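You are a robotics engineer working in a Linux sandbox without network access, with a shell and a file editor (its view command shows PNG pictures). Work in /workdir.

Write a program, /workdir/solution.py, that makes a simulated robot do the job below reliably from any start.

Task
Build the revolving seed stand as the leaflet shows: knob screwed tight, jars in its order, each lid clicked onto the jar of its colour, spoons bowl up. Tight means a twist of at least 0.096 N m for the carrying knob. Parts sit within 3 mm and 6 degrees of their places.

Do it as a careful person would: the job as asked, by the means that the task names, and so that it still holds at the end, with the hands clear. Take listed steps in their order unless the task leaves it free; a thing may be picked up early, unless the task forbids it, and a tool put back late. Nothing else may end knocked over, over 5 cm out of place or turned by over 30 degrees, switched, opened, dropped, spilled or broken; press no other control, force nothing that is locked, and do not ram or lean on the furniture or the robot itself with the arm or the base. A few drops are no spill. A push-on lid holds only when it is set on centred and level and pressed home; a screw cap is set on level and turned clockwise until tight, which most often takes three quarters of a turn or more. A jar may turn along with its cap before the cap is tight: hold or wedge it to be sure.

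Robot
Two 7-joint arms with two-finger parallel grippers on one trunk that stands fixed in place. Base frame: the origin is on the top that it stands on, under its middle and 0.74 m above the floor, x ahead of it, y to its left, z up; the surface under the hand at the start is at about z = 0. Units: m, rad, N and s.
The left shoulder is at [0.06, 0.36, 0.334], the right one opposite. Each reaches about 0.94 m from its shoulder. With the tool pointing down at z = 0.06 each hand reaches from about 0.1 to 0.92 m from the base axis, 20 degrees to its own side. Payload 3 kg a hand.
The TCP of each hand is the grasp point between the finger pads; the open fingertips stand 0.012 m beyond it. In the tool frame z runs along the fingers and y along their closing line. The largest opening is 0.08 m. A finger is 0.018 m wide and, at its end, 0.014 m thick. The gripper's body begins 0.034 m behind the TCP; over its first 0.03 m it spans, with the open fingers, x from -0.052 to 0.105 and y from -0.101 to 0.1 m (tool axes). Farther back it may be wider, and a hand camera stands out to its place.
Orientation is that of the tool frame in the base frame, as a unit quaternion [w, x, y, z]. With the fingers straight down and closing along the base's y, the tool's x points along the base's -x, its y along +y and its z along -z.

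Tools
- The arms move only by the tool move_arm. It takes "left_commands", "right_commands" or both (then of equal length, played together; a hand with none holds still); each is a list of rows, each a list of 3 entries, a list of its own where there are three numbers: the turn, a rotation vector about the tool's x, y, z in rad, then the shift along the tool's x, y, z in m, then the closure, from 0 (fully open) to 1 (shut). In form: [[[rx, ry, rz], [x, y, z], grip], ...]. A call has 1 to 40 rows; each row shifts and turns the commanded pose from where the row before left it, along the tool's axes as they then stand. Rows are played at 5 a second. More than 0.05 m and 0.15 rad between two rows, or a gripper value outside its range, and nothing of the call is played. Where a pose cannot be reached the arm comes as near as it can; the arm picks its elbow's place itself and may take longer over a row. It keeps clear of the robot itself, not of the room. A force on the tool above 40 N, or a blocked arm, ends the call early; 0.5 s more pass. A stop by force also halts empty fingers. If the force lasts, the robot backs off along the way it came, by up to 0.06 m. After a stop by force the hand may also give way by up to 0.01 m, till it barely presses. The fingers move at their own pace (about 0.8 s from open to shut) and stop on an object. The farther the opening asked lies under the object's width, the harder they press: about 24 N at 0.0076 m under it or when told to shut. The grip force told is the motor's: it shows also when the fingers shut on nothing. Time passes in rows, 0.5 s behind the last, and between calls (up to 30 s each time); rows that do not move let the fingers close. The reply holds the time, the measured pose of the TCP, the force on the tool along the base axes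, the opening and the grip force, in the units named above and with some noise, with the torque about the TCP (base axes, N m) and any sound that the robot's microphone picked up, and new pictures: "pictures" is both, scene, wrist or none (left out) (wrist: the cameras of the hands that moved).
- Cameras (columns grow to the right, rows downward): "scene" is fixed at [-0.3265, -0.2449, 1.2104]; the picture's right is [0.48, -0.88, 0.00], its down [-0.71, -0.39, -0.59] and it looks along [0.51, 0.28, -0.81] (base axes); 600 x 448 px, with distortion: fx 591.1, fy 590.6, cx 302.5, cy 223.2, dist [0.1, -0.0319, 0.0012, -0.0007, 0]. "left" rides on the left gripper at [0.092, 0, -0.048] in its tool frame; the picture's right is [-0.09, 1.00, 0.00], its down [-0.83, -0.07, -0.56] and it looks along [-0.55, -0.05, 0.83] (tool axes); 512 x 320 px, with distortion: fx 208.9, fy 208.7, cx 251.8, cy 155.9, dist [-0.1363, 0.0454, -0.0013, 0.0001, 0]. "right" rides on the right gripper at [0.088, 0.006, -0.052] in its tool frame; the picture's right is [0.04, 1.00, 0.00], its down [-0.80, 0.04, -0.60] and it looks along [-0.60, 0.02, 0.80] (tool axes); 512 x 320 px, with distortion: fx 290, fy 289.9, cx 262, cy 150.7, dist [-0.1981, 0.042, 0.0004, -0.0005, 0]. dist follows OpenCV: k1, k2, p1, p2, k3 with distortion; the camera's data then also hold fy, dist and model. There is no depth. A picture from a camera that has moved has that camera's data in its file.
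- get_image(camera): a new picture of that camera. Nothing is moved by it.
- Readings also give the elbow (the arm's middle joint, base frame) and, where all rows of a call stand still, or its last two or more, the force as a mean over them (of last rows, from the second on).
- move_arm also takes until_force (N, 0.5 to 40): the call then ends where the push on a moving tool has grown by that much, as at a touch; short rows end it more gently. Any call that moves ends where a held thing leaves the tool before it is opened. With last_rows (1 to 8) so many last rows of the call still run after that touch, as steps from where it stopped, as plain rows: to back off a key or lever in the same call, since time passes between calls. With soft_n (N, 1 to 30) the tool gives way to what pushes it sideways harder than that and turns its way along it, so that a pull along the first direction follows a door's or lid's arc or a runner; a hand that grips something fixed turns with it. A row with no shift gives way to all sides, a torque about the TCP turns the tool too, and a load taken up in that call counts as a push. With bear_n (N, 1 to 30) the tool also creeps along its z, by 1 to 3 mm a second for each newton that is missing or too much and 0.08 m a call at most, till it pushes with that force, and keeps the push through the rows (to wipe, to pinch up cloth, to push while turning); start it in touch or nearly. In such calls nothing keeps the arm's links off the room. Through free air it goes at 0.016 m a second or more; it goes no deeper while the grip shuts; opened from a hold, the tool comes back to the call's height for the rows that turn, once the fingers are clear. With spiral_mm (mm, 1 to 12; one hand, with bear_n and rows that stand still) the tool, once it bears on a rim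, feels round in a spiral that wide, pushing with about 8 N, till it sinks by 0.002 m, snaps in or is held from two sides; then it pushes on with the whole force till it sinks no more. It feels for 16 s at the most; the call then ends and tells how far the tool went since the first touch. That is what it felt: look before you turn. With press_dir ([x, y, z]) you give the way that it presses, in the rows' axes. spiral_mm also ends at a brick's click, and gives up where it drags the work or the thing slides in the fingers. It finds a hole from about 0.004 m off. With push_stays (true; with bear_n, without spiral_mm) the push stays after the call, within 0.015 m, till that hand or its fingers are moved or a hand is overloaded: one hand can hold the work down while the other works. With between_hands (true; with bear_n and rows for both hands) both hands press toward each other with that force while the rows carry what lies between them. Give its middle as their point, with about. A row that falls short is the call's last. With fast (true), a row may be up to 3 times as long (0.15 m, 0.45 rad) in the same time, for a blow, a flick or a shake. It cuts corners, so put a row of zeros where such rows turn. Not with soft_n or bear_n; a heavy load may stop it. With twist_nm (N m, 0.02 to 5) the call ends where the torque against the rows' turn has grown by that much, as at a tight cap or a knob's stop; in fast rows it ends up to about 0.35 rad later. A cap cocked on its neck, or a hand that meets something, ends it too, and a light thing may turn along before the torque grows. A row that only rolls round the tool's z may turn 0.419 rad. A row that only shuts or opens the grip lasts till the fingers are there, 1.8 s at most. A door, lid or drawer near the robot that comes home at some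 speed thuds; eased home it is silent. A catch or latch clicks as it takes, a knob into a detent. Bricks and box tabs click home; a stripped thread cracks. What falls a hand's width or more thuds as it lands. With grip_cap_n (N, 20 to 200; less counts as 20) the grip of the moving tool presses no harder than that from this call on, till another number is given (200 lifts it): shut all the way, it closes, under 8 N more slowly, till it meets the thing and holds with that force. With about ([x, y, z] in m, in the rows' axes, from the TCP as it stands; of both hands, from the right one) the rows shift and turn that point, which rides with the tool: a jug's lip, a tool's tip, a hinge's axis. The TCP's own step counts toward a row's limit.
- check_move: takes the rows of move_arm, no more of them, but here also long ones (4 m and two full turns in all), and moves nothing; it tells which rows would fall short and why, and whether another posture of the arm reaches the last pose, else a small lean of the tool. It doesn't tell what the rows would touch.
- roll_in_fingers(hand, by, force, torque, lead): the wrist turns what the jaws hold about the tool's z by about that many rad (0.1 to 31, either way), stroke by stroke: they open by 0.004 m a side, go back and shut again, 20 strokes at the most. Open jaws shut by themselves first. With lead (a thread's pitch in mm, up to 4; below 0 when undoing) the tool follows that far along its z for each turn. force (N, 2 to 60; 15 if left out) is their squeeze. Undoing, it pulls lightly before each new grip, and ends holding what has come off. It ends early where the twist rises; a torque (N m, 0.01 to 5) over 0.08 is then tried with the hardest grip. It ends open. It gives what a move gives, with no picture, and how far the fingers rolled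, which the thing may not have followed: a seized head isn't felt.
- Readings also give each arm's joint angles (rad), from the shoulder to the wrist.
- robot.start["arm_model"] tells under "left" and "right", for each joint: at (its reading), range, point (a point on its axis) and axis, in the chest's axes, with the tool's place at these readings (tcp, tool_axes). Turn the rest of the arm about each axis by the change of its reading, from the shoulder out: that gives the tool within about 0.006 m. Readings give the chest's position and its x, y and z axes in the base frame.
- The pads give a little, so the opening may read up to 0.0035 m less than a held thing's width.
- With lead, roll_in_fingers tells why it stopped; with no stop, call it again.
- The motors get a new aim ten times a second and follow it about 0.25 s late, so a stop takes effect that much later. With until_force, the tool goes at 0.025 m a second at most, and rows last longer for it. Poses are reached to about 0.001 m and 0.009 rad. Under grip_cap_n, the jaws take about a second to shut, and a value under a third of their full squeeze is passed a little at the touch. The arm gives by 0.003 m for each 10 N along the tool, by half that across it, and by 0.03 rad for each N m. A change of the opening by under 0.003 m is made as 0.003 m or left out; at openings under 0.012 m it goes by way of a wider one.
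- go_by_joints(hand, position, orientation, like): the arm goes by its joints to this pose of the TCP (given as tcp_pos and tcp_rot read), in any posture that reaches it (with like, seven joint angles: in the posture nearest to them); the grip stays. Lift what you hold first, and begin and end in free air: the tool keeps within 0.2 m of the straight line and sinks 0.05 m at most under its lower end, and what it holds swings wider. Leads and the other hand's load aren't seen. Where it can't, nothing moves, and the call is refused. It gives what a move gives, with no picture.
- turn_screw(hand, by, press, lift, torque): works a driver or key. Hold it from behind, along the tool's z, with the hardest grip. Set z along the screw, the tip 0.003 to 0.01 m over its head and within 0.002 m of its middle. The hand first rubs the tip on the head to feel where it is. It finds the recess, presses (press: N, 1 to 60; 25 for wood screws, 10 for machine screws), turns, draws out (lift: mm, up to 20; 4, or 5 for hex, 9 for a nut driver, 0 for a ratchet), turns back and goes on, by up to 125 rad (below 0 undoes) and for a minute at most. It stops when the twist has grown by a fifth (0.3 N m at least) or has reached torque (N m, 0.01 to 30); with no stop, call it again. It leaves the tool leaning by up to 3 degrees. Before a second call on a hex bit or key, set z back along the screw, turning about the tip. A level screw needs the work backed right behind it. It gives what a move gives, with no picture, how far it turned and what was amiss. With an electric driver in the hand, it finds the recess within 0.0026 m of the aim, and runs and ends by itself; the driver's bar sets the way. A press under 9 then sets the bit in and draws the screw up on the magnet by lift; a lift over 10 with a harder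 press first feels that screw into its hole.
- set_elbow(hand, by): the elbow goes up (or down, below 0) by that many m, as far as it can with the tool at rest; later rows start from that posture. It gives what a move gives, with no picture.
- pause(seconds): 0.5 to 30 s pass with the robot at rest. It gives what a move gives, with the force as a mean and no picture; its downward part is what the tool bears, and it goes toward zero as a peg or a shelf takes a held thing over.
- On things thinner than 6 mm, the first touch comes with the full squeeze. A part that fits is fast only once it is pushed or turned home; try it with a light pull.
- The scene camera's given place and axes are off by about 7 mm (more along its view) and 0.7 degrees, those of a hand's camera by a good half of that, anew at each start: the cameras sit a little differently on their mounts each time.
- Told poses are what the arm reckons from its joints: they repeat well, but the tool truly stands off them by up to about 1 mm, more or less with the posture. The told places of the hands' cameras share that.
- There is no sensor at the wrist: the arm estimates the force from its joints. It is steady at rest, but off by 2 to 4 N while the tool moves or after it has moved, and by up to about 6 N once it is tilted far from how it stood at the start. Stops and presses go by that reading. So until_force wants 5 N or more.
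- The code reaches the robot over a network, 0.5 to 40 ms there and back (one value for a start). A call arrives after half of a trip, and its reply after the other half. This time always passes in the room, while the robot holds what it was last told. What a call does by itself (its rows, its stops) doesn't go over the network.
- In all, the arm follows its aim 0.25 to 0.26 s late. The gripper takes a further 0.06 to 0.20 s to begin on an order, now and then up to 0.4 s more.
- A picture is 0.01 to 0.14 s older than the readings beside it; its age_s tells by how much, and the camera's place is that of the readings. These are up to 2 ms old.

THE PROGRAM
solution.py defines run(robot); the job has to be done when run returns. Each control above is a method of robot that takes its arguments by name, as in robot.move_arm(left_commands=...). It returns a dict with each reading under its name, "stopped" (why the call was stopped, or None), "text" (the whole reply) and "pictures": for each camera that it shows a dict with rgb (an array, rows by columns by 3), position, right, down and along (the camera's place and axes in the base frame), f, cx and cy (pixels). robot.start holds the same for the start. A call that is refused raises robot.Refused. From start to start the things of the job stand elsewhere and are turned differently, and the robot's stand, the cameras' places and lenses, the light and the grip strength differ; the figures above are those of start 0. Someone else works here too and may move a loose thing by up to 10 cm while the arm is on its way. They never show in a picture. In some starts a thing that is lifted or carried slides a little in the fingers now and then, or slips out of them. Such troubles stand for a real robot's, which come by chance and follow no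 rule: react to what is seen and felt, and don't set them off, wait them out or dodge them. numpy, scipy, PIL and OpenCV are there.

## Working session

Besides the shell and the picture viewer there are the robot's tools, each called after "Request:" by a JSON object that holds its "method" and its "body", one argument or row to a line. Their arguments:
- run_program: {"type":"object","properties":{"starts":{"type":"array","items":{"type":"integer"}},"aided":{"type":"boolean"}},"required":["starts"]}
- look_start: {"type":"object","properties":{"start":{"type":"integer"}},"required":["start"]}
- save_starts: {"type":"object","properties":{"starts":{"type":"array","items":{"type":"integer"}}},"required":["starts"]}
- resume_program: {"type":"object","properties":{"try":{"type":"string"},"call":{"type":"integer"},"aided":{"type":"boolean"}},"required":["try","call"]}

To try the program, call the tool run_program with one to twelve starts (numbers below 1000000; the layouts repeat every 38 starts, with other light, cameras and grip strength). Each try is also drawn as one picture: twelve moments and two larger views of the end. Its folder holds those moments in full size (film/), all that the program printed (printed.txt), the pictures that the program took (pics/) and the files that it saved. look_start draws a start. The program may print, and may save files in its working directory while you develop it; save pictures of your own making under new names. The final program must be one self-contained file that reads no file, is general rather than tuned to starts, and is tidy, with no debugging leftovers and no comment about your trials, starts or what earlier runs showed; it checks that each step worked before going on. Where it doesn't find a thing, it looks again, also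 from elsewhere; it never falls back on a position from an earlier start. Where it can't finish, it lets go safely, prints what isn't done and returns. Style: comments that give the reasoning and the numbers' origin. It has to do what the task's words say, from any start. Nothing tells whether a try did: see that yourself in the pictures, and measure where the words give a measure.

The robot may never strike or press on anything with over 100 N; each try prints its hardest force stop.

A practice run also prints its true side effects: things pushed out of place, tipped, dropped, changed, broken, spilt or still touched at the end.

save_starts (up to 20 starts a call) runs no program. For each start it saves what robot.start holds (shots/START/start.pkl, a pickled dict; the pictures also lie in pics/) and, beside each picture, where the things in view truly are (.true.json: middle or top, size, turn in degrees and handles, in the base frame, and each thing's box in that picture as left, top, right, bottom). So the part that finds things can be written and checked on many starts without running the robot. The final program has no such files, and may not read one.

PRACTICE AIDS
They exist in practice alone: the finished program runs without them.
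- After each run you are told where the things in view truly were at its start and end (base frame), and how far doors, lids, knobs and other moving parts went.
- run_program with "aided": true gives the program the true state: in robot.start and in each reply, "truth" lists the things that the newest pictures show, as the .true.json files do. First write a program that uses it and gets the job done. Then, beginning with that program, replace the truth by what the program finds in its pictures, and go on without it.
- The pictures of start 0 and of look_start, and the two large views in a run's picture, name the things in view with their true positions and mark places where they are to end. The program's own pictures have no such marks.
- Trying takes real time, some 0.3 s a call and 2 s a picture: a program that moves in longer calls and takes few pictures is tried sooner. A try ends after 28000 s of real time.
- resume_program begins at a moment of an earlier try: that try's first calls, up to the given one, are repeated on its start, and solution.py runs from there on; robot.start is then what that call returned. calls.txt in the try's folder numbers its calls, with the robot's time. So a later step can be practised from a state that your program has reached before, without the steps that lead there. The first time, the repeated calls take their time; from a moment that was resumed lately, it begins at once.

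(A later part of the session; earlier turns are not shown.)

```bash
cd /workdir && cat dev/p2_room.py
```

```text
class Room:
    """What stands where."""

    def __init__(self):
        self.shoulders = []
        self.foot, self.bearing, self.dish, self.sleeve, self.plate, self.knob = self.column = [
            Thing("foot", FOOT), Thing("bearing", BEARING), Thing("dish", DISH),
            Thing("sleeve", SLEEVE), Thing("plate", PLATE), Thing("knob", KNOB, axes=turn([0, np.pi / 2, 0]))]
        self.jars = [Thing(name + " jar", JARS[name]) for name in COLOURS]
        self.lids = [Thing(name + " lid", LIDS[name]) for name in COLOURS]
        self.spoons = [Thing(f"spoon {number}", SPOON) for number in (1, 2, 3)]
        self.parts = self.column + self.jars + self.lids + self.spoons  # in the leaflet's order
        self.leaflet, self.wall = Thing("leaflet", LEAFLET), Thing("wall", WALL)
        self.block = Thing("spoon block", BLOCK)
        self.spread = np.zeros(len(AROUND))  # how far out parts have lain, in each direction
        self.built = []
        self.clockwise = None  # whether green, pink and yellow follow each other so, from above

    @property
    def next_part(self):
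        return next((part for part in self.parts if part not in self.built), None)

    def solids(self, skip=()):
        return [part for part in self.parts if part.place is not None and part not in skip]

    @property
    def screens(self):
        """All that may hide an outline."""
        return self.solids() + [self.block] * (self.block.place is not None)

    def gap(self, points, skip=(), wary=True, allowance=0):
        """The distance from each point to the nearest thing, the table apart.

        Wary: more than a hand's reach beyond where the parts lie, other people's things may stand.
        The allowance is added for the robot's own parts, which it also keeps clear of by itself.
        """
        x, y, z = np.moveaxis(points, -1, 0)

        def outside(*excesses):
            return np.sqrt(sum(np.maximum(excess, 0) ** 2 for excess in excesses))

        # The camera mast's foot, bracket and post, and the arms' bases.
        gaps = [outside(np.hypot(x, y) - 50, z - 70), outside(abs(x + 20) - 90, abs(y) - 25, abs(z - 95) - 25),
                outside(np.hypot(x + 0.23 * (z - 100), y) - 18)]
        gaps += [outside(np.hypot(x - x.clip(shoulder[0] - back, shoulder[0]), y - shoulder[1]) - radius, z - top)
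                 for shoulder in self.shoulders for radius, top, back in ((86, 60, 75), (76, 150, 75), (76, 400, 0))]
        gaps = [np.min(gaps, axis=0) + allowance]
        if wary:
            gaps.append(outside(125 - (points @ AROUND.T - self.spread).max(-1), z - 125))
        if self.wall.place is not None:
            gaps.append(outside(-self.wall.local(points)[..., 0]))
        if self.leaflet.place is not None:
            ahead, left, _ = np.moveaxis(self.leaflet.local(points), -1, 0)
            gaps.append(outside(0.5 * (z - 44) - 0.866 * ahead - 5, abs(left - 125) - 218, z - 270))
        if self.block.place is not None:
            along, across, _ = np.moveaxis(abs(self.block.local(points)), -1, 0)
            gaps += [outside(along - 77, across - 27, z - 7), outside(along - 72, across - 15, z - 32)]
        for thing in self.solids(skip):
            ahead, left, up = np.moveaxis(thing.local(points), -1, 0)
            under = 0 if thing.upright else -up  # the hand comes from above, so never under a thing
            out = np.hypot(ahead, left)
            gaps += [outside(inner - out, out - outer, up - top, under) for inner, outer, top in thing.shape.bulk]
        return np.min(gaps, axis=0)

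    # -- the stand ----------------------------------------------------------------------------

    def spoke(self, part):
        """The direction from the spindle to the place of a jar, lid or spoon."""
        slot = (self.parts.index(part) - len(self.column)) % 3
        return self.plate.yaw + (-1 if self.clockwise else 1) * THIRDS[slot] + np.pi * (part in self.spoons)

    def seat(self, part):
        """Where a part's origin is to end."""
        if part in self.column:
            place = self.foot.along(SPINDLE_TOP)
        elif part in self.lids:
            place = self.jars[self.lids.index(part)].along(58)
        else:
            ring = HOLE_RING if part in self.jars else SOCKET_RING
            place = self.plate.place + ring * heading(self.spoke(part))
        return at_height(place, part.handling.home)

    def is_started(self, part):
        """Whether it is on the spindle, in its hole or on its jar, if perhaps not all the way."""
        return (part is self.next_part and part.place is not None and apart(part.place, self.seat(part)) < 6
                and 10 < part.place[2] < part.handling.entry - 1.5)

    def is_home(self, part):
        """The task allows 3 mm; pictures from above tell a height to about 1 mm. This low, the seat centres it."""
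        return part.place[2] < part.handling.home + 3.5 and part.tilt < np.radians(7)

    def see_on_seat(self, part, views):
        """Seek a part at home, and anywhere up to its seat's mouth; True if it is there.

        A spoon's stem fits at any height, so the higher place has to fit clearly better to count.
        """
        handling, found = part.handling, []
        others = [thing for thing in self.screens if thing is not part]
        for top, doubt in ((2, 0), (handling.entry - handling.home + 2, 0.2 if part.shape is SPOON else 0.03)):
            trial = replace(part, place=self.seat(part), axes=turn(part.yaw * UP))
            search([trial], views, level_grid((0, 0), 4.5, 1.5)[:, :, None] + np.outer(np.arange(-2, top, 1.5), UP),
                   either_way(part.shape.period / 2, 0.07), others)
            fit([[trial]], views, ON_ITS_WAY, others)
            found.append((search([trial], views, others=others) - doubt, trial))
        agreement, trial = max(found, key=lambda sighting: sighting[0])
        # Round steel parts are much alike, and so are a hole's rim and a jar's band, but for their colour.
        if (agreement < SEEN + 0.1 * (part in self.column) or trial.place[2] < handling.home - 4
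                or part in self.jars + self.lids and colour_match(trial, views) < 0.1):
            return False
        part.become(trial)
        return True

    def see_stand(self, views, reach=12):
        """Bring the stand up to date as a whole, then its plate and jars, which have play."""
        stand = [part for part in self.parts if part in self.built or self.is_started(part)]
        for part in stand[1:len(self.column)]:
            part.place = at_height(self.seat(part), part.place[2])
        search(stand, views, level_grid((0, 0), reach, 2), others=self.screens)
        if self.plate in stand:
            search(stand, views, turns=either_way(THIRDS[1] / 2, 0.035), others=self.screens)
            # After a third of a turn the outline is the same; the jars' colours tell which third it is.
            third = max(map(turn, np.outer(THIRDS, UP)), key=lambda rotation: sum(
                colour_match(replace(part).move(0, rotation, self.foot.place), views)
                for part in stand if part in self.jars + self.lids) + 0.05 * np.trace(rotation))
            for part in stand:
                part.move(0, third, self.foot.place)
        fit([stand], views, ON_STAND, self.screens)
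        if self.plate in stand:
            fit([[self.plate]], views, IN_SEAT, self.screens, reaches=(2, 1.5))
        jars = [[jar] + [lid] * (lid in self.built) for jar, lid in zip(self.jars, self.lids) if jar in self.built]
        if jars:
            fit(jars, views, IN_SEAT, self.screens, reaches=(3, 2, 1.5))
        for spoon in set(self.spoons) & set(self.built):
            spoon.place, spoon.axes = self.seat(spoon), turn(spoon.yaw * UP)
        return search(stand, views, others=self.screens)

    # -- finding ------------------------------------------------------------------------------

    def find_stand(self, views):
        """The stand, where it was or else within reach of a push; and whether the next part is on it."""
        part, before = self.next_part, [replace(thing) for thing in self.built]
        if part is not None and (part.held_at is None or not self.see_on_seat(part, views)):
            part.place = None
        if self.see_stand(views) < SEEN + 0.1 and self.see_stand(views, reach=110) < SEEN:
            for thing, was in zip(self.built, before):
                thing.become(was)
            if self.built != [self.foot]:
                raise Setback("the stand wasn't found")
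            self.built.clear()

    def find_leaflet(self, views):
        """The leaflet, by its three lids side by side; their order; and the wall behind it."""
        chart = np.prod([blurred(colour_map(views, colour, 44), 16) for colour in PRINTED], axis=0)
        tries = [replace(self.leaflet, place=place) for place in peaks(chart, 3, 50)]
        scores = [search([leaflet], views, level_grid((0, 0), 24, 4), either_way(0.9, 0.02)) for leaflet in tries]
        if max(scores, default=0) < SEEN:
            raise Setback("the leaflet wasn't found")
        self.leaflet = leaflet = tries[np.argmax(scores)]
        fit([[leaflet]], views, ON_TABLE)
        # The lids are drawn 21.5 mm from the middle; each colour's direction is its weighted mean.
        ring = leaflet.place + (21.5 * AROUND[:, :2] @ SHEET + 44 * UP) @ leaflet.axes.T
        green, pink, yellow = (
            unit(sum(sample(view.likeness(colour, 0.5), view.project(ring))[:, 0] for view in views) @ AROUND)
            for colour in PRINTED)
        self.clockwise = np.cross(pink - green, yellow - green)[2] < 0
        # The leaflet's prop ends 170 mm behind it. Without a clear edge, the wall is taken to be there.
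        self.wall.become(replace(leaflet, place=leaflet.place + leaflet.axes @ [170, 125, 0]))
        wall, away = replace(self.wall), leaflet.axes[:, 0]
        if search([wall], views, np.outer(np.arange(-20, 200, 3), away), either_way(0.35, 0.007)) > 0.2:
            self.wall = wall

    def on_the_table(self, thing, views, zone, tilt, lift, along):
        """Poses in which a thing may rest in this way: by colour, then by outline at the likeliest places."""
        shape, lying = thing.shape, 0 < tilt < np.pi
        z, radius = lift + along * np.cos(tilt), shape.patch[1]
        chart = colour_map(views, shape.colour, z, shape.leeway)
        if lying or shape in (KNOB, SPOON):
            chart = blobs(chart, radius)
        else:
            chart = blurred(chart, radius / 2) * ring_map(views, z, radius)
        level = z if shape is SPOON else 0  # at which nothing else can be where it is
        skip = [thing, *self.built[1:]] if level < 20 else [thing]  # the stand's dish overhangs its foot
        chart *= zone & (self.gap(TABLE + level * UP, skip, wary=False) > 0.4 * radius)
        turns = either_way(np.pi / 2 if lying else shape.period / 2, min(8 / max(radius, along * lying), 0.3))
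        shifts = level_grid((0, 0), max(12, radius * lying), 2)  # a lying part's colour may peak at either end
        for place, yaw in itertools.product(peaks(chart, 4, radius + 10, 0.02), (0, np.pi)[:1 + lying]):
            if near := [view for view in views if view.shows(place + z * UP)]:
                axes = turn(yaw * UP) @ turn([0, tilt, 0])
                trial = replace(thing, place=at_height(place - along * axes[:, 2], lift), axes=axes)
                search([trial], near, shifts, turns, pivot=place)
                fit([[trial]], near, freedom_of(trial), reaches=(3, 2))
                if self.gap(at_height(trial.along(along), level), skip, wary=False) > 0:
                    yield trial

    def on_other_things(self, thing, views, zone):
        """Poses in which a thing may lie propped, within 150 mm of where it fell."""
        shape, heights = thing.shape, np.arange(5, 130, 10)
        if shape is SPOON:  # brass is much like the yellow of a lid and of its seeds
            brassy = {*self.spoons, self.jars[2], self.lids[2]} & set(self.solids([thing]))
            views = [view.without(brassy) for view in views]
        zone = zone & (np.linalg.norm((TABLE - thing.held_at)[..., :2], axis=2) < 150)
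        charts = np.zeros((len(heights), *zone.shape))
        for chart, z in zip(charts, heights):
            gap = self.gap(TABLE[zone] + z * UP, [thing], wary=False)
            colour = blobs(colour_map(views, shape.colour, z, shape.leeway), shape.patch[1])
            chart[zone] = colour[zone] * (gap > 0) * (gap < max(shape.patch) + 10)
        centres = [at_height(place, heights[charts[:, (TABLE == place).all(2)].argmax()])
                   for place in peaks(charts.max(0), 3, shape.patch[1] + 10, 0.02)]
        for centre in centres + [at_height(thing.held_at, 40)] * (shape.colour is STEEL):  # steel has little colour
            near = [view for view in views if view.shows(centre)]
            for trial in slanted_fits(thing, near, centre) if len(near) > 1 else ():
                if thing in self.lids and not faces_right(trial, near):
                    trial.move(0, turn(np.pi * trial.axes[:, 1]), trial.middle)
                touches = self.gap(trial.surface, [thing], wary=False).min() < 3 + 0.35 * shape.radius
                if trial.propped and touches and trial.surface[:, 2].min() > -5:
                    yield trial

    def sightings(self, thing, views, trials):
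        """Those trial poses that the pictures bear out, with scores. A propped one has more freedom, so counts less."""
        for trial in trials:
            agreement = search([trial], views, others=[other for other in self.screens if other is not thing])
            match = colour_match(trial, views) if thing not in self.lids or faces_right(trial, views) else 0
            if agreement > SEEN and match > 0.1:
                yield agreement * np.sqrt(match) * (0.85 if trial.propped else 1), trial

    def find(self, thing, views, zone=True):
        """Seek a loose thing in a zone of the table; on its other faces too, if it has tumbled or doesn't show."""
        found = []
        for rest in thing.rests:
            found += self.sightings(thing, views, self.on_the_table(thing, views, zone, *rest))
            if found and not thing.tumbled:
                break
            thing.tumbled = True
        if thing.tumbled and thing.held_at is not None:
            found += self.sightings(thing, views, self.on_other_things(thing, views, zone))
        thing.place = None
        if found:
            thing.become(max(found, key=lambda sighting: sighting[0])[1])

    def find_all(self, views, arms=()):
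        """Find every loose part. The plain ones come first: they rule out places for the others,
        and with arms they serve to set those arms' cameras right for the fine ones."""
        def find_each(things):
            for thing in things:
                if thing.place is None:
                    self.find(thing, views)

        for part in self.parts:
            if part in self.solids(self.built) and not self.is_started(part):
                part.place, part.tumbled = None, part.tumbled or part.propped
        find_each([*self.lids, *self.jars, self.foot])
        if arms:
            fit([[thing] for thing in self.solids(self.built[1:]) + [self.leaflet]], views, ON_TABLE, self.screens,
                arms, reaches=(8, 6, 4, 3, 2))
        find_each([self.plate, self.dish, *self.spoons])
        standing = [spoon.place for spoon in self.solids(self.built) if spoon in self.spoons and spoon.upright]
        if len(standing) == 3:
            a, b = max(itertools.combinations(standing, 2), key=lambda pair: apart(*pair))
            self.block.place = at_height((a + b) / 2, 0)
            self.block.axes = turn(np.arctan2(*(b - a)[1::-1]) * UP)
        find_each([self.knob, self.sleeve, self.bearing])
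        self.spread = np.max([self.spread] + [AROUND @ part.middle for part in self.solids()], axis=0)
```

```bash
cd /workdir && cat dev/p4_plan.py
```

```text
# ---------------------------------------------------------------------------------------------
# Choosing grips and places
# ---------------------------------------------------------------------------------------------

ANY_YAW = np.arange(24) * np.pi / 12
SWING = 0.28  # a tight ring is worked down by turning it this far to either side
STROKE = 2.1  # the knob is turned so far with each grip
WIDE, NARROW = 18, 9  # how far the fingers open beyond a part's width: on the table, and on the stand
SHIFTS = np.multiply.outer([35, 60, 90], AROUND[::3]).reshape(-1, 3)  # by which a thing may be moved aside


@dataclass
class Way:
    """How a part is taken, and where it is let go."""
    cost: float
    part: Thing
    arm: Arm
    pick: np.ndarray
    width: float
    upright: float  # the hand's lean at which the part is upright
    spare: float = NARROW
    drop: np.ndarray = None
    to_seat: bool = False
    blind: bool = False  # the stand can't be seen with the part in hand
    twisted: bool = False  # the arm has to leave its usual posture to take it

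    def carried(self, pose):
        """The part as it will be with the hand at a pose."""
        rotation = tool_axes(pose) @ tool_axes(self.pick).T
        return replace(self.part).move(pose[:3] - self.pick[:3], rotation, self.pick[:3])

    def as_it_is(self):
        """The height and lean at which to let go so that the part comes to lie as it does now."""
        z, lean = self.pick[2] - self.part.surface[:, 2].min(), self.pick[4]
        return max(z, lowest_tcp(lean)), lean

    def righting(self):
        """The height and lean at which to let go so that the part comes to stand; None if there is none.

        Near the table the hand can't lean far, so a low part is let go aslant, well within the
        angle at which it would tip over. One that is upside down gets onto its edge first.
        """
        shape, options = self.part.shape, []
        for lean in np.arange(-1.2, 1.2, 0.02):
            then = self.carried(np.array([0, 0, 0, 0, lean]))
            depth = -min(then.surface[:, 2].min(), then.place[2])
            fall = max(lowest_tcp(lean) - depth, 0)
            slant, limit = ((then.tilt, 0.6 * np.arctan(2 * shape.profile[0, 1] / shape.height))
                            if self.part.lying else (abs(then.tilt - np.pi / 2), 0.1))
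            if fall < 12 and slant < limit:
                options.append((fall + 40 * slant, depth + fall, lean))
        return min(options)[1:] if options else None


def cheapest(ways):
    return sorted((way for way in ways if np.isfinite(way.cost)), key=lambda way: way.cost)


def best_pose(arm, poses, costs, ask):
    """The cheapest pose and its cost; with ask, the cheapest that the robot's own check allows too.

    A closer look shifts a pose by a few mm, so one at the very edge of the arm's reach costs extra.
    """
    best = np.inf, poses[0]
    for cost, pose in ((costs[index], poses[index]) for index in np.argsort(costs)[:6]):
        if cost < best[0] and (not ask or arm.reaches(pose, margin=10)):
            return cost, pose
        if cost + 10 < best[0] and arm.reaches(pose):
            cost += 10 if arm.reaches(pose, margin=3) else 30
            best = (cost, pose) if cost < best[0] else best
    return best


@contextmanager
def supposed(thing, **changes):
    """Plan as if a thing were otherwise."""
    real = vars(thing).copy()
    vars(thing).update(changes)
    try:
        yield
    finally:
        vars(thing).update(real)


def grip_height(part, lean):
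    """The TCP over the underside of a part that isn't on its side."""
    return max(part.handling.grip, part.handling.floor + lowest_tcp(lean))


def kinds_of_grip(part):
    """(place of the TCP, yaws, lean, width between the pads, lean at which the part would be upright)."""
    handling, spoon = part.handling, part.shape is SPOON
    floor = part.surface[:, 2].min() * (part.propped and not spoon)
    if not part.lying:
        for lean in Handling.leans + (0.82, 0.91, 0.98) * (handling.pinch > 0):
            if part.upright:
                yield part.along(grip_height(part, lean)), ANY_YAW, lean, handling.width, lean
            else:
                yield at_height(part.place, floor + grip_height(part, lean)), ANY_YAW, lean, handling.width, np.inf
        return
    # With the pads across it, leaning the hand the other way stands it up.
    for lean, side in itertools.product((0.91, 0.79, 0.6, 0.36, 0, -0.45), (0, 1)):
        yaw, upright = part.yaw + side * np.pi, lean + (2 * side - 1) * part.tilt
        grips = []
        if -0.5 < upright < 0.75:
            grips += [(grip_height(part, upright), yaw, handling.width, upright)]
        elif handling.pinch:
            grips += [(handling.pinch, yaw, handling.width, upright)]
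        # These serve only to shift it: a spoon by whatever end sticks out, anything else end to end.
        if spoon:
            grips += [(along, yaw, width, np.inf) for along, width in ((12, 6), (38, 6), (88, 17))]
        elif abs(part.tilt - np.pi / 2) < SLANT:
            grips += [(part.shape.height / 2, yaw + np.pi / 2, part.shape.height, np.inf)]
        lowest = floor + lowest_tcp(lean) - 1.5 * spoon  # a spoon on the table needs the tips right down on it
        for along, yaw, width, upright in grips:
            yield np.maximum(part.along(along), [-np.inf, -np.inf, lowest]), [yaw], lean, width, upright


class Planner:
    def __init__(self, room, arms):
        self.room, self.arms = room, arms

    def lookout(self, place, arms):
        """An arm and a pose from which to look down, at a place or else higher up."""
        for higher in (0, 70, 140):
            options = []
            for arm, lean in itertools.product(arms, (0, 0.5)):
                poses = arm.poses(raised(place, higher), ANY_YAW, lean)
                cost, pose = best_pose(arm, poses, arm.rate(poses, 80), ask=True)
                options.append((cost + 3 * lean + 2 * (not arm.calibrated), arm, pose))
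            cost, arm, pose = min(options, key=lambda option: option[0])
            if np.isfinite(cost):
                return arm, pose
        raise NoWay("no hand can get a close look")

    def grips(self, part, skip=()):
        """The best way to take a part for each arm and kind of grip.

        Where there is none, the fingers open less, the yaws between are tried, and a propped part is taken higher.
        """
        found = []
        for spare, between, higher in ((WIDE, 0, 1.5), (NARROW, 0, 3), (NARROW, 1 / 3, 4), (NARROW, -1 / 3, 5)):
            for arm, (place, yaws, lean, width, upright) in itertools.product(self.arms, kinds_of_grip(part)):
                poses = arm.poses(raised(place, higher * part.propped), np.add(yaws, between * ANY_YAW[1]), lean)
                if lean > STEEP and not part.lying:  # the pads' lowest corners are then 5 mm beyond the TCP
                    poses[:, :3] += 5 * heading(poses[:, 3])
                costs = arm.rate(poses, width + spare, [part, *skip]) + 0.5 * (not arm.calibrated)
                if part.shape is SPOON and part.upright:  # its bowl goes between the fingers best flat to them
                    costs += 8 * np.cos(poses[:, 3] - part.yaw) ** 2
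                cost, pose = best_pose(arm, poses, costs + 3 * np.isinf(upright), ask=not skip)
                if np.isfinite(cost):
                    found.append(Way(cost, part, arm, pose, width, upright, spare))
                    yield found[-1]
            if found:
                break

    def seating(self, arm, part, lean, origin=None, skip=()):
        """The cost and the best pose that holds a part in its seat; origin is the part's in the tool frame."""
        room, ask, yaws, swing = self.room, not skip, ANY_YAW, (0,)
        if part in room.column:
            skip = [*room.column, *skip]
            swing = np.linspace(0, -STROKE, 7) if part is room.knob else (-SWING, 0, SWING)
        else:
            skip = [part, room.plate, *room.jars, *skip]
            if lean in part.handling.leans:  # the fingers have room only if they close across the spoke
                yaws = room.spoke(part) + np.add.outer([0, np.pi], [0, -0.15, 0.15]).ravel()
        poses = arm.poses(room.seat(part), yaws, lean)
        poses[:, :3] += grip_height(part, lean) * UP if origin is None else -tool_axes(poses) @ origin
        return best_pose(arm, poses, arm.rate(poses, part.handling.width + NARROW, skip, swing), ask)

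    def to_seat(self, part):
        """The ways to take a part straight to its seat, the best first. An upright hand is preferred."""
        found = []
        for way in self.grips(part) if part.shape is SPOON or part.upright and not part.propped else ():
            if way.upright in part.handling.leans or part.shape is SPOON and abs(way.upright) < 1.25:
                origin = (part.place - way.pick[:3]) @ tool_axes(way.pick)
                cost, drop = self.seating(way.arm, part, way.upright, origin)
                found.append(replace(way, cost=way.cost + cost + 5 * abs(way.upright), drop=drop, to_seat=True))
        return cheapest(found)

    @staticmethod
    def to_spot(grips, spot, stand_up):
        found = []
        for way in grips:
            if release := way.righting() if stand_up else way.as_it_is():
                z, lean = release
                drops = way.arm.poses(at_height(spot, z), ANY_YAW, lean)
                extra = 10 * way.carried(drops[0]).tilt if stand_up else 2 * abs(lean)
                found += [replace(way, cost=way.cost + cost + extra, drop=drop)
                          for drop, cost in zip(drops, way.arm.rate(drops, way.width + WIDE, [way.part]))]
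        return cheapest(found)

    def free_spots(self, part):
        """Bare places on the table between the arms: roomy ones first, and of those the nearer."""
        room, radius = self.room, max((part.handling.pinch + 10) * part.lying, part.shape.radius)
        gap = room.gap(TABLE + 3 * UP, [part]) - radius
        reach = np.array([np.linalg.norm((TABLE - shoulder)[..., :2], axis=2) for shoulder in room.shoulders])
        way = np.linalg.norm(TABLE - part.place, axis=2)
        usable = (gap > 12) & (TABLE[..., 0] > 180) & (abs(TABLE[..., 1]) < 400) & (reach.min(0) > 320) & (way > 25)
        if part is not room.foot:
            gap = np.minimum(gap, np.linalg.norm(TABLE - room.foot.place, axis=2) - 125 - radius)
        chart = usable * (gap > 0) * (300 + gap.clip(0, 80) - 0.08 * way - 0.3 * (reach.max(0) - 600).clip(0)
                                      - 0.6 * (300 - TABLE[..., 0]).clip(0))
        return list(peaks(chart, 14, 40))

    def site_is_good(self):
        """Whether the whole stand can be built where the foot is, however the plate ends up turned."""
        room, loose = self.room, self.room.parts[1:]

        def served(part):
            return any(np.isfinite(self.seating(arm, part, part.handling.leans[0], skip=loose)[0])
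                       for arm in self.arms)

        good = room.gap(room.foot.place + 30 * UP, room.parts) > 85 and all(map(served, room.column[1:]))
        for yaw in ANY_YAW[::2]:
            with supposed(room.plate, place=room.foot.place, axes=turn(yaw * UP)):
                good = good and served(room.spoons[0])
        in_block = [spoon for spoon in room.spoons if spoon.upright and spoon not in room.built]
        return good and not any(map(self.is_in_the_way, in_block))

    def can_go_on(self, part, next_up):
        if part is self.room.foot:
            return self.site_is_good()
        if not part.upright and part.shape is not SPOON:
            return any(self.to_spot(self.grips(part), part.middle, stand_up=True))
        return any(self.to_seat(part) if next_up else self.grips(part))

    def relays(self, part, next_up=False):
        """The ways to put a part on a free spot from which it can go on: upright, or else better turned."""
        grips = [] if part.shape is SPOON and part.upright else list(self.grips(part))
        stand_ups = (False,) if part.upright or part.shape is SPOON else (True, False)
        for stand_up, spot in itertools.product(stand_ups, self.free_spots(part) if grips else ()):
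            for way in self.to_spot(grips, spot, stand_up)[:8 if part.lying and not stand_up else 2]:
                then = way.carried(way.drop).come_to_rest()
                with supposed(part, place=then.place, axes=then.axes):
                    good = self.can_go_on(part, next_up)
                if good and way.arm.reaches(way.drop):
                    yield way

    def twisted_grips(self, part):
        """The grips for which the hand has room, and which the arm reaches in some other posture than its usual one."""
        found = []
        for arm, (place, yaws, lean, width, upright) in itertools.product(self.arms, kinds_of_grip(part)):
            for pose in arm.poses(raised(place, 1.5 * part.propped), yaws, lean):
                gap = arm.gaps(np.linspace(pose, at_height(pose, 200), 6), width + NARROW, [part]).min()
                cost = 12 / min(gap, 30) + abs(lean) + arm.wariness(pose) if gap > 2.5 else np.inf
                found.append(Way(cost, part, arm, pose, width, upright, twisted=True))
        return (way for way in cheapest(found)[:60] if way.arm.reaches_somehow(way.pick))

    def to_any_spot(self, grip):
        """The way on from such a grip to a free spot, with as little turning of the wrist as may be; or None."""
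        arm = grip.arm
        ways = [way for spot in self.free_spots(grip.part) for way in self.to_spot([grip], spot, False)]
        ways.sort(key=lambda way: abs(arm.polar(way.drop) - arm.polar(way.pick))[3])
        return next((way for way in ways[:12] if arm.reaches(way.drop)), None)

    def along_shifts(self, points, skip):
        """For each of the SHIFTS: whether points get there without brushing anything, and the room they gain."""
        gaps = self.room.gap(np.multiply.outer(np.linspace(0, 1, 10), SHIFTS)[:, :, None] + points, skip)
        brushing = (gaps < 4).sum(-1)  # some may do so at first, but never more of them later on
        return (np.diff(brushing, axis=0) <= 0).all(0), (gaps[-1].clip(0, 90) - gaps[0].clip(0, 90)).mean(-1)

    def drags(self, part):
        """The ways to draw a small part into the open, pressed under the shut fingertips."""
        shape, spots = part.shape, []
        free, gains = self.along_shifts(part.surface, [part])
        if shape is SPOON:
            spots = [part.along(z) + 3 * UP for z in (8, 50, 90) if part.along(z)[2] < 12]
        elif part.lying and not part.propped:  # across its axis it would roll out from under them
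            spots = [part.along(part.handling.pinch) + shape.radius * UP]
            free &= abs(unit(SHIFTS) @ part.axes[:, 2]) > 0.97
        elif shape.height < 16 and not part.propped:
            spots = at_height(part.place, shape.height) + 0.6 * shape.radius * AROUND[::8]
        off_centre = part.middle - TABLE.mean((0, 1))
        gains += 0.3 * (np.linalg.norm(off_centre) - np.linalg.norm(off_centre + SHIFTS, axis=1))
        found = []
        for arm, lean, spot in itertools.product(self.arms, Handling.leans + (0.91, 1.05), spots):
            poses = arm.poses(spot, ANY_YAW, lean)
            poses[:, :3] -= tool_axes(poses) @ [-9 * np.sign(lean), 0, 12]  # the tips' lowest edge
            found += [Way(cost, part, arm, pose, 0, np.inf) for pose, cost in zip(poses, arm.rate(poses, 0, [part]))]
        for way in cheapest(found)[:30]:
            ends = way.pick + np.c_[SHIFTS, 0 * SHIFTS[:, :2]]
            costs = sum(way.arm.rate(way.pick + share * (ends - way.pick), 0, [part]) for share in (0.3, 0.65, 1))
            costs = np.where(free & (gains > 2), costs - gains, np.inf)
            if np.isfinite(costs.min()) and way.arm.route(hover(way.pick), [way.pick, ends[costs.argmin()]]):
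                yield replace(way, drop=ends[costs.argmin()])

    def stand_aside(self, part):
        """The ways to carry the stand, by its knob or else its spindle, away from a part that has fallen against it."""
        room, site = self.room, self.room.foot.place
        if not room.built or part.propped or apart(part.middle, site) > 190:
            return
        handle, z = room.foot, max([66] + [ring.along(ring.shape.height)[2] + 13.5 for ring in room.built[1:]])
        if room.knob in room.built:
            handle, z = room.knob, room.knob.place[2] + room.knob.handling.grip
        free, _ = self.along_shifts(site + np.r_[62 * AROUND + 3 * UP, 75 * AROUND + 26 * UP], room.built)
        gains = np.linalg.norm((part.middle - site - SHIFTS)[:, :2], axis=1) - apart(part.middle, site)
        for shift in SHIFTS[[index for index in np.argsort(-gains) if free[index] and gains[index] > 20]]:
            with supposed(room.foot, place=site + shift):
                good = self.site_is_good()
            for arm in self.arms if good else ():
                poses = arm.poses(at_height(site, z), ANY_YAW, 0)
                costs = sum(arm.rate(poses + np.r_[share * shift, 0, 0], 48, room.built) for share in (0, 0.5, 1))
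                cost, pose = best_pose(arm, poses, costs, ask=True)
                if np.isfinite(cost) and arm.reaches(drop := pose + np.r_[shift, 0, 0]):
                    yield Way(cost, handle, arm, pose, handle.handling.width, 0, drop=drop)

    def is_in_the_way(self, part):
        """Whether the finished stand would stand on a part, or leave no room to take it."""
        room = self.room
        distance = np.inf if part.place is None else apart(part.middle, room.foot.place)
        with supposed(room.foot, shape=FINISHED):
            return distance < 105 or distance < 260 and not any(self.grips(part, room.parts[1:]))

    def in_seat(self, part):
        """The ways to take hold of a part again that has stopped short of home."""
        found = []
        for arm, lean in itertools.product(self.arms, part.handling.leans):
            cost, drop = self.seating(arm, part, lean)
            pick = np.r_[part.along(grip_height(part, lean)), drop[3:]]
            found.append(Way(cost + 5 * abs(lean), part, arm, pick, part.handling.width, lean, NARROW, drop, True))
        return cheapest(found)

    def ways(self, part, next_up=True):
        """Straight to its seat if that can be done; else by a free spot; else room is made for the hand."""
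        def own_ways():
            return itertools.chain(self.to_seat(part) if next_up else (), self.relays(part, next_up))

        yield from own_ways()
        neighbours = self.room.solids([part, *self.room.spoons, *self.room.built])
        for other in sorted(neighbours, key=lambda other: apart(other.place, part.place))[:4]:
            with supposed(other, place=None):
                helps = any(own_ways())
            if helps:
                yield from self.relays(other)
        if not (part.shape is SPOON and part.upright):
            yield from self.twisted_grips(part)
        yield from self.drags(part)
        yield from self.stand_aside(part)
```

```bash
cd /workdir && grep -n "def swing_of" -A42 dev/p2_vision.py; grep -n "SPOON" dev/p2_things.py; cat dev/hooks.py | head -120
```

```text
268:def swing_of(spoon, pivot, views):
269-    """The turn about its grip that takes a held spoon's tip to where the last view shows it.
270-
271-    The tip is brass in the same pixels of all views, whatever passes behind it. Under 2 mm is within
272-    the camera's own error, and the rounded tip finds its socket from there.
273-    """
274-    brass = np.min([view.tints[..., :2].sum(2) for view in views], axis=0)
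275-    stem = spoon.place - pivot
276-    ways = unit(stem + level_grid((0, 0), 24, 0.75).reshape(-1, 1, 3))
277-    across = unit(np.cross(stem, views[-1].eye - pivot))
278-
279-    def patch(beyond, aside):
280-        points = [pivot + (np.linalg.norm(stem) + a) * ways + b * across for a in beyond for b in aside]
281-        return sample(brass, views[-1].project(np.hstack(points))).mean((1, 2))
282-
283-    # The stem's last 6 mm, against what lies beyond its end and beside it.
284-    end = range(-6, 1)
285-    contrast = patch(end, (-2, 0, 2)) - 0.7 * patch(range(1, 8), (-2, 0, 2)) - 0.3 * patch(end, (-4, 4))
286-    swing = np.cross(unit(stem), ways[contrast.argmax(), 0])
287-    return swing * (contrast.max() > 0.35 and np.linalg.norm(np.cross(swing, stem)) > 2)
288-
289-
290-TABLE_STEP = 3
291-TABLE = level_grid((330, 0), (480, 760), TABLE_STEP)
292-
293-
294-def colour_map(views, colour, z, leeway=0.35):
295-    """How much each place at this height over the table has the colour, in all views that show it."""
296-    total, count = cv2.split(sum(sample(np.dstack([view.likeness(colour, leeway), view.clear]),
297-                                        view.project(TABLE + z * UP)) for view in views))
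298-    return total / (count + 0.5)
299-
300-
301-def ring_map(views, z, radius):
302-    """How well a level circle about each place lies on edges, in all views that show it."""
303-    total = 0
304-    for view in views:
305-        pixels = view.project(TABLE + z * UP)
306-        total += grain(sample(view.rgb, pixels), cv2.erode(sample(view.clear, pixels), None))
307-    x, y, _ = cv2.split(level_grid((0, 0), radius + 6, TABLE_STEP))
308-    ring, doubled = np.exp(-((np.hypot(x, y) - radius) / 3) ** 2), 2 * np.arctan2(y, x)
309-    cosine, sine, count = (cv2.filter2D(layer, -1, kernel * ring / ring.sum()) for layer, kernel
310-                           in zip(cv2.split(total), (np.cos(doubled), np.sin(doubled), 1)))
88:SPOON = Shape([(0, 3), (76, 3), (80, 2.6, 6.3), (84, 3.2, 8.3), (88.5, 3.4, 9), (93, 3.2, 8.4),
107:RESTS[SPOON] = [(0, 8, 88), (np.pi / 2, 3.2, 88)]
141:    SPOON: Handling(6, 71.5, 76.2, 29.3, pinch=65),

# ======================= development hooks (not part of the final program) =======================
import sys,pickle,time,traceback,functools
np.set_printoptions(precision=2,suppress=True,linewidth=250)
_D=dict(n=0,pics=[],truth={},clock=0,depth=0,B=None)
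def LOG(*a):
    with open('log.txt','a') as f: print(f"{_D['n']:4d} {_D['clock']:6.1f}"+' '*_D['depth'],*a,file=f)
_print=print
def print(*a,**k):
    if 'file' not in k and sys.exc_info()[1] and not isinstance(sys.exc_info()[1],Setback): LOG('! PYERROR',traceback.format_exc()[-900:])
    if 'file' not in k: LOG('PRINT',*a); a=[a[0][:70]]
    if 'file' not in k and a[0].startswith(('Setback','The knob')): _D['sb']=_D.get('sb',-1)+1; return
    if 'file' not in k: a=[a[0],_D.get('sb')]
    _print(*a,**k)
_NAMES={'iron stand foot':'foot','thrust bearing':'bearing','turning dish':'dish','spacer sleeve':'sleeve','jar plate':'plate','carrying knob':'knob','seed spoon':'spoon','steel canister lid':'canister'}
def _tn(n): return _NAMES.get(n,n.replace('seed ','').replace('jar lid','lid'))
def _cmp(t):
    if t.place is None: return f'{t.name}:None'
    T=_D['truth'].get('spoon' if t.shape is SPOON else t.name); s=f'{t.name}{t.place.round(1)}t{np.degrees(t.tilt):.1f}'
    if not T: return s
    u=min(T,key=lambda u:apart(np.array(u['centre'])*1000,t.middle)); e=t.middle+_D['arm'].table*UP-np.array(u['centre'])*1000
    return s+f" err{e.round(1)}T{u['tilt']}"
class _Robot:
    def __init__(s,r): s.r=r; s.start=r.start; s.Refused=r.Refused
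    def __getattr__(s,name):
        def call(**k):
            r=getattr(s.r,name)(**k); _D['n']+=1; _D['clock']=r.get('clock',_D['clock'])
            if name=='get_image':
                g={}
                for t in r.get('truth') or []: g.setdefault(_tn(t['name']),[]).append(t)
                _D['truth'].update(g); _D['last']=r.get('truth')
            if name=='check_move' and 'short' in r['text']: LOG('check',r['text'][:260].replace('\n',' '))
            if name=='go_by_joints': LOG('! go_by_joints',k['hand'],_D['B'].arms[k['hand']=='right'].joints,r['text'][:100])
            if name=='move_arm':
                h='left' if 'left_commands' in k else 'right'; o={a:b for a,b in k.items() if 'commands' not in a and a!='press_dir'}
                x=' | '.join(l[:200] for l in r['text'].split('\n') if not l.startswith(('stops so far','clock','left_','right_','chest','left joints','right joints'))).replace("the force on the tool changed by as much as was asked; the commanded pose now lies on the row's line, as far along as the tool got",'touch')
                LOG('.',h[0],len(k[h+'_commands']),o or '',(np.array(r[h+'_tcp_pos'])*1000).round(1),'F',np.array(r[h+'_contact_force']).round(0),'M',r[h+'_ft_torque'][2],'w',round(r[h+'_gripper_width']*1000,1),r[h+'_gripper_force'],x)
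            return r
        return call
def _wrap(cls,name,after=None,before=None):
    f=getattr(cls,name)
    @functools.wraps(f)
    def g(self,*a,**k):
        if before: LOG('>',name,before(self,*a,**k))
        _D['depth']+=1
        try: r=f(self,*a,**k)
        except Setback as e:
            if not getattr(e,'told',0): e.told=1; LOG('!',name,e,'score',_D.get('score'),_D.get('who'))
            raise
        finally: _D['depth']-=1
        if after: LOG('<',name,after(self,r,*a,**k))
        return r
    setattr(cls,name,g)
_search=search
def search(g,*a,**k):
    r=_search(g,*a,**k); _D['score']=round(float(r),2)
    if len(g[-1].shape.profile): _D['who']=_cmp(g[-1])
    return r
_view=Arm.view
def _v(a):
    _D['arm']=a; v=_view(a); p=dict(v.picture); rm=a.room
    p.update(hand=a.side,tcp=a.tcp+a.table*UP,axes=a.axes,w=a.width,truth=_D.get('last'),n=_D['n'],mount=a.mount,table=a.table,load=a.load and a.load.name,built=[t.name for t in rm.built],flags={t.name:(t.tumbled,t.held_at) for t in rm.parts},cw=rm.clockwise,spread=rm.spread,things={t.name:(t.place,t.axes) for t in rm.parts+[rm.leaflet,rm.wall,rm.block]})
    _D['pics'].append(p); LOG('. pic',len(_D['pics'])-1); return v
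Arm.view=_v
_wrap(Room,'find_leaflet',lambda s,r,v:(s.leaflet.place,round(np.degrees(s.leaflet.yaw)),s.clockwise,'wall',s.leaflet.local(s.wall.place),round(np.degrees(s.wall.yaw)),_D['score']))
_wrap(Room,'find_all',lambda s,r,*a:' '.join(c for c in (_cmp(t) for t in s.parts) if 'err' not in c or max(abs(float(x)) for x in c.split('err[')[1].split(']')[0].split()[:2])>4))
_wrap(Room,'see_stand',lambda s,r,*a,**k:f'{r:.2f} '+_cmp(s.foot)+(f' plate yaw {np.degrees(s.plate.yaw):.1f} t{np.degrees(s.plate.tilt):.1f} {s.plate.place-s.foot.place}' if s.plate in s.built else ''))
_wrap(Builder,'calibrate',lambda s,r,a:(a.side,round(a.table,2),a.mount*[1,1,1,1e3,1e3,1e3]),lambda s,a:a.mount*[1,1,1,1e3,1e3,1e3])
_wrap(Builder,'see_part',lambda s,r,p,v:f"{_D['score']} "+_cmp(p))
_wrap(Builder,'see_load',lambda s,r,a,v:f"{_D['score']} {a.in_hand.place} {a.in_hand.axes[:,2]} "+_cmp(a.load),lambda s,a,v:f'{a.in_hand.place} {a.in_hand.axes[:,2]}')
_wrap(Builder,'take',None,lambda s,w:f'=== {w.part.name} {w.arm.side} {w.pick.round(1)} -> {w.drop.round(1)} seat={w.to_seat}')
_wrap(Room,'see_on_seat',lambda s,r,*a:f"{r} {_D['score']} {_D['who']}")
_wrap(Builder,'start',lambda s,r,w:f'miss {(w.part.place-s.room.seat(w.part)).round(1)}')
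for _n in ('lower','click','screw'): _wrap(Builder,_n,lambda s,r,a,p:f'felt {p.place[2]-p.handling.home:.1f}')
_wrap(Builder,'drag',None,lambda s,w:f'=== DRAG {w.part.name} {w.arm.side} {w.pick.round(1)} -> {w.drop.round(1)}')
_wrap(Builder,'carry_stand',None,lambda s,w:f'=== STAND {w.part.name} {w.arm.side} {w.pick.round(1)} -> {w.drop.round(1)}')
_wrap(Builder,'see_tumbled',lambda s,r,p:_cmp(p))
for _n in ('inspect','approach','set_down','advance','drive_home','survey'): _wrap(Builder,_n)
_sight=Room.sightings
def _s(s,t,v,tr):
    o=list(_sight(s,t,v,tr))
    if t.tumbled and o: LOG('< sight',t.name,[(round(float(a),2),b.middle.round().astype(int).tolist(),round(np.degrees(b.tilt))) for a,b in sorted(o,key=lambda x:-x[0])[:3]])
    return o
Room.sightings=_s
DROPS={}  # name -> (height, lean): let it fall once, to practise the recovery
_lift=Builder.lift
def _l(s,arm):
    _lift(arm); part=arm.load
    if part.name in DROPS:
        z,lean=DROPS.pop(part.name); spot=s.planner.free_spots(replace(part,shape=KNOB,axes=turn([0,1.5,0])))[0]
        poses=arm.poses(at_height(spot,z),ANY_YAW,lean); c,pose=best_pose(arm,poses,arm.rate(poses,60,[part]),True)
        LOG('! TEST DROP',part.name,pose,c); arm.travel(pose); arm.load=None; arm.grip(70); part.place=None; part.tumbled=True
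        arm.line(at_height(arm.pose,220)); arm.line(np.r_[arm.pose[:4],0]); raise Setback('test drop')
Builder.lift=_l
_init=Builder.__init__
STATE=None
def _i(s,r):
    if STATE: r.start={**STATE['start'],**r.start}
    _init(s,r); _D['B']=s; _D['arm']=s.arms[0]; rm=s.room
    if not STATE: return
    for t in rm.parts+[rm.leaflet,rm.wall,rm.block]:
        p,a=STATE['things'][t.name]; t.place=None if p is None else np.array(p); t.axes=np.array(a)
    rm.built=[t for t in rm.parts if t.name in STATE['built']]; s.clicked=list(rm.built); rm.clockwise=STATE['cw']; rm.spread=np.array(STATE['spread'])
    for a in s.arms:
        if a.side in STATE: a.mount=np.array(STATE[a.side][0]); a.table=STATE[a.side][1]; a.calibrated=True; a.read(r.start); a.trust_reading(1)
Builder.__init__=_i
_run=run
def run(robot):
    try: _run(_Robot(robot))
    except BaseException: LOG('! CRASH',traceback.format_exc()); raise
    finally: LOG('< cpu',round(time.process_time())); pickle.dump(_D['pics'],open('log.pkl','wb'))
```

```bash
cd /workdir && cat v/sb.sh v/ck.sh; ls runs | tail -3; ls runs/*049* | head -30
```

```text
# setbacks only
grep -E ' ! |cpu' /workdir/runs/$1_start$2/log.txt | grep -v go_by | sed -E 's/  */ /g; s/ the / /g' | cut -c1-${W:-120}
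# ck.sh run start from to : condensed log with checks
awk -v a=$3 -v b=$4 '$1+0>=a && $1+0<=b' /workdir/runs/$1_start$2/log.txt | sed -E 's/  */ /g; s/check (l|r)[a-z]* hand would fall short: (row [0-9]+)(, [0-9]+)*/\1 \3/; s/the arm would meet//; s/ \(1 is at the shoulder\)//; s/ m and / /; s/rad; another posture.*/A/; s/rad; no clear posture.*/NO/; s/stopped in row.*limit at/LIMIT/; s/.the readings are.*//; s/.until_force.: /uf/' | cut -c1-150
049_start42
049_start43
049_start44
runs/049_start20:
calls.txt
film
film.png
log.pkl
log.txt
pics
printed.txt
solution.py

runs/049_start28:
calls.txt
film
film.png
log.pkl
log.txt
pics
printed.txt
solution.py

runs/049_start31:
calls.txt
film
film.png
log.pkl
log.txt
pics
printed.txt
solution.py
```

```bash
cd /workdir && W=150 sh v/sb.sh 049 44; grep -n "=== spoon" runs/049_start44/log.txt | cut -c1-150
```

```text
 439 488.7 ! approach plate slipped out of fingers score 0.75 plate[369. 236.2 0.3]t0.0 err[0. 0.1 0.9]T0
1037 1162.6 ! approach green jar slipped out of fingers score 0.64 green jar[ 81.5 -93.1 0.1]t0.0 err[ 0.5 -0.1 -0.2]T0
1163 1257.0 ! take hand met something on its way to green jar score 0.46 green jar[159.9 -76.6 21. ]t89.9 err[ 0.8 -0.2 -0.2]T90
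2356 2160.4 ! start spoon 2 didn't go in score 0.72 spoon 1[309.7 43.5 29.3]t0.0 err[-1.3 0.5 -1. ]T0
2362 2170.8 ! set_down left arm stopped in row 1 (left hand): force on tool passed its limit at 40 N (the readings are from after stop) score 0.72 spo
2590 2392.8 ! advance spoon 3 slipped out of fingers score 0.67 spoon 3[ 363.5 -157.4 3.1]t90.1 err[ 0. 0.2 -0.2]T90
2873 2703.0 < cpu 534
1530:2122 1865.1  > take === spoon 1 left [ 413.4 -234.2   79.6   -1.8    0. ] -> [308.6  42.1 100.8  -3.2   0. ] seat=True
1575:2191 1944.3  > take === spoon 2 left [ 394.9 -135.2   79.4   -1.3    0. ] -> [395.4  83.8 100.8   1.    0. ] seat=True
1786:2451 2290.7  > take === spoon 2 left [ 410.9 -182.4   79.3   -1.3    0. ] -> [398.   83.  100.8  -2.2   0. ] seat=True
1857:2576 2364.5  > take === spoon 3 left [ 329.8 -101.2   14.4   -1.     0.4] -> [372.  279.   15.9  -0.    0.4] seat=False
1935:2718 2491.2  > take === spoon 3 left [ 329.  -102.3   14.4   -1.     0.4] -> [372.  279.   15.9  -0.    0.4] seat=False
1995:2819 2594.0  > take === spoon 3 right [372.5 279.9  15.    3.1   0.6] -> [391.2 -20.7  94.5   2.1  -1. ] seat=True
```

```bash
cd /workdir && sh v/ck.sh 049 44 2191 2262 | grep -v "pic " | cut -c1-170 | head -70
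```

```text
2191 1944.3 > take === spoon 2 left [ 394.9 -135.2 79.4 -1.3 0. ] -> [395.4 83.8 100.8 1. 0. ] seat=True
2193 1951.0 . l 22 [489.5 -14.5 375.2] F [-0. 0. 2.] M 0.1 w 23.4 0.1 
2194 1955.9 . l 22 [ 428.1 -126.3 134.7] F [ 3. -1. 2.] M 0.1 w 23.4 0.1 
2197 1957.1 . l 3 [ 361.1 -144.2 134.9] F [2. 0. 0.] M 0.01 w 23.4 0.0 
2200 1958.3 . l 2 [ 394.9 -135. 135.2] F [1. 0. 0.] M 0.11 w 23.4 0.0 
2200 1958.3 < see_part 0.66 spoon 2[ 391.4 -134.7 8.3]t0.2 err[-0.7 -0.8 -0. ]T0
2201 1959.3 . l 1 [ 390.8 -134.8 126.5] F [ 1. -0. 2.] M 0.07 w 23.4 0.0 
2202 1962.0 . l 11 {uf7} [ 391.9 -134.9 74.9] F [1. 1. 2.] M 0.08 w 23.4 0.1 
2203 1962.8 . l 1 [ 390.8 -134.5 75. ] F [1. 0. 2.] M 0.1 w 23.4 0.1 
2204 1963.5 . l 1 [ 391.4 -134.6 75.8] F [1. 1. 1.] M 0.1 w 23.4 0.1 
2205 1964.7 . l 1 [ 391.3 -134.7 75.6] F [1. 1. 2.] M 0.12 w 5.9 38.3 
2206 1966.4 . l 6 [ 391.4 -134.7 110.2] F [ 0. 1. -2.] M 0.01 w 5.0 38.6 
2208 1973.2 . l 31 [354.5 112.1 219. ] F [1. 0. 1.] M 0.1 w 5.0 38.8 
2211 1974.9 . l 5 [436.9 55.3 218.8] F [-2. 0. 1.] M 0.02 w 5.0 38.4 
2214 1976.2 . l 3 [394.9 84.1 218.7] F [1. 1. 0.] M 0.03 w 5.0 39.1 
2214 1976.2 < see_stand 0.74 foot[363.4 38.1 3.6]t0.2 err[-0.7 -0.7 3.8]T0 plate yaw -4.8 t0.2 [-0.06 0.19 57.81]
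2216 1981.7 . l 2 [395.2 84. 218.7] F [1. 0. 0.] M 0.04 w 5.0 39.0 
2216 1981.7 > see_load [-0.41 -0. 71.64] [ 0. 0. -1.]
2217 1981.7 < see_load 0.74 [13.06 4.02 70.33] [-0.18 -0.06 -0.98] spoon 2[384.6 75.6 152.6]t11.0 err[-0.8 -1.3 17.4]T4
2218 1986.1 . l 19 {uf7} [397.6 80.2 146.2] F [-1. -1. 4.] M 0.22 w 5.0 39.2 
2219 1988.0 . l 27 {uf7} [398.4 78.9 143.4] F [0. 0. 5.] M 0.13 w 5.0 38.9 stopped in row 7 (left hand): touch
2220 1989.1 . l 3 [397.8 79.9 154.7] F [2. 0. 0.] M -0.04 w 5.0 39.0 
2222 1990.7 . l 5 [354.1 111.9 217.7] F [ 0. -0. 2.] M 0.13 w 5.0 39.3 
2225 1992.4 . l 5 [436.7 54.8 217.9] F [-0. -0. 1.] M 0.09 w 5.0 39.0 
2228 1993.6 . l 3 [395.3 83.7 217.6] F [ 3. -1. 3.] M 0.12 w 5.0 38.6 
2228 1993.6 < see_stand 0.74 foot[363.1 38.1 3.5]t0.2 err[-0.9 -0.7 3.7]T0 plate yaw -4.9 t0.5 [-0.15 0.07 57.85]
2230 1999.4 . l 2 [395.6 83.4 217.6] F [ 3. -1. 3.] M 0.12 w 5.0 38.1 
2230 1999.4 > see_load [13.06 4.02 70.33] [-0.18 -0.06 -0.98]
2231 1999.4 < see_load 0.74 [13.06 4.02 70.33] [-0.18 -0.06 -0.98] spoon 2[384.9 75.2 151.5]t11.0 err[-0.4 -1.8 17.3]T4
2232 2003.6 . l 18 {uf7} [395.2 77.6 146.3] F [2. 0. 2.] M 0.18 w 5.0 38.8 
2233 2004.3 . l 1 [395.1 77.2 146.6] F [3. 1. 2.] M 0.17 w 5.0 39.0 
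2234 2005.1 . l 1 [395.1 77.2 146.7] F [3. 1. 2.] M 0.17 w 5.0 38.8 
2235 2005.8 . l 1 [394.4 77.3 146.8] F [4. 1. 1.] M 0.17 w 5.0 38.7 
2236 2006.6 . l 1 [394. 76.6 146.6] F [4. 2. 2.] M 0.19 w 5.0 39.1 
2237 2008.5 . l 27 {uf7} [395. 75.3 142.8] F [ 1. -0. 3.] M 0.07 w 5.0 39.2 stopped in row 7 (left hand): touch
2238 2009.6 . l 3 [393.7 75.8 155.7] F [ 2. 0. -0.] M 0.06 w 5.0 39.4 
2240 2011.2 . l 5 [354.4 111.7 217.8] F [1. 1. 1.] M 0.0 w 5.0 39.2 
2243 2012.9 . l 5 [437.1 55.1 217.5] F [-1. -0. 2.] M 0.05 w 5.0 38.5 
2246 2014.1 . l 3 [395.8 84.3 216.8] F [2. 0. 1.] M 0.11 w 5.0 39.4 
2246 2014.1 < see_stand 0.73 foot[363. 37.9 3.4]t0.2 err[-1. -0.9 3.6]T0 plate yaw -5.3 t0.8 [-0.03 0.19 57.92]
2248 2020.2 . l 2 [395.6 83.1 217.9] F [1. 1. 1.] M 0.12 w 5.0 39.2 
2248 2020.2 > see_load [13.06 4.02 70.33] [-0.18 -0.06 -0.98]
2249 2020.2 < see_load 0.73 [10.42 4.11 70.76] [-0.15 -0.06 -0.99] spoon 2[386.1 77. 151.5]t9.2 err[-1.1 -1.6 17.5]T5
2250 2024.4 . l 19 {uf7} [393.5 74.3 157.1] F [ 2. -2. 2.] M 0.19 w 5.0 39.0 stopped in row 18 (left hand): touch
2251 2025.8 . l 36 {uf7} [393.5 73.6 156.9] F [ 2. -1. 4.] M 0.17 w 5.0 38.8 stopped in row 4 (left hand): touch
2252 2026.5 . l 1 [393.1 74.1 156.6] F [ 0. -2. 7.] M 0.2 w 5.0 39.0 
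2254 2028.1 . l 5 [354.7 114.2 217.2] F [ 0. -0. -0.] M 0.2 w 5.0 38.7 
2257 2029.8 . l 5 [437.3 56.3 217. ] F [1. 1. 0.] M 0.04 w 5.0 38.8 
2260 2031.0 . l 3 [395.6 84.9 217.7] F [ 1. -2. 2.] M 0.15 w 5.0 39.0 
2260 2031.0 < see_stand 0.74 foot[363. 37.9 3.3]t0.2 err[-0.9 -0.9 3.5]T0 plate yaw -5.1 t0.8 [ 0.06 0.26 57.93]
2262 2036.8 . l 2 [395.9 84.1 217.3] F [ 1. -2. 2.] M 0.14 w 5.0 39.0 
2262 2036.8 > see_load [10.42 4.11 70.76] [-0.15 -0.06 -0.99]
```

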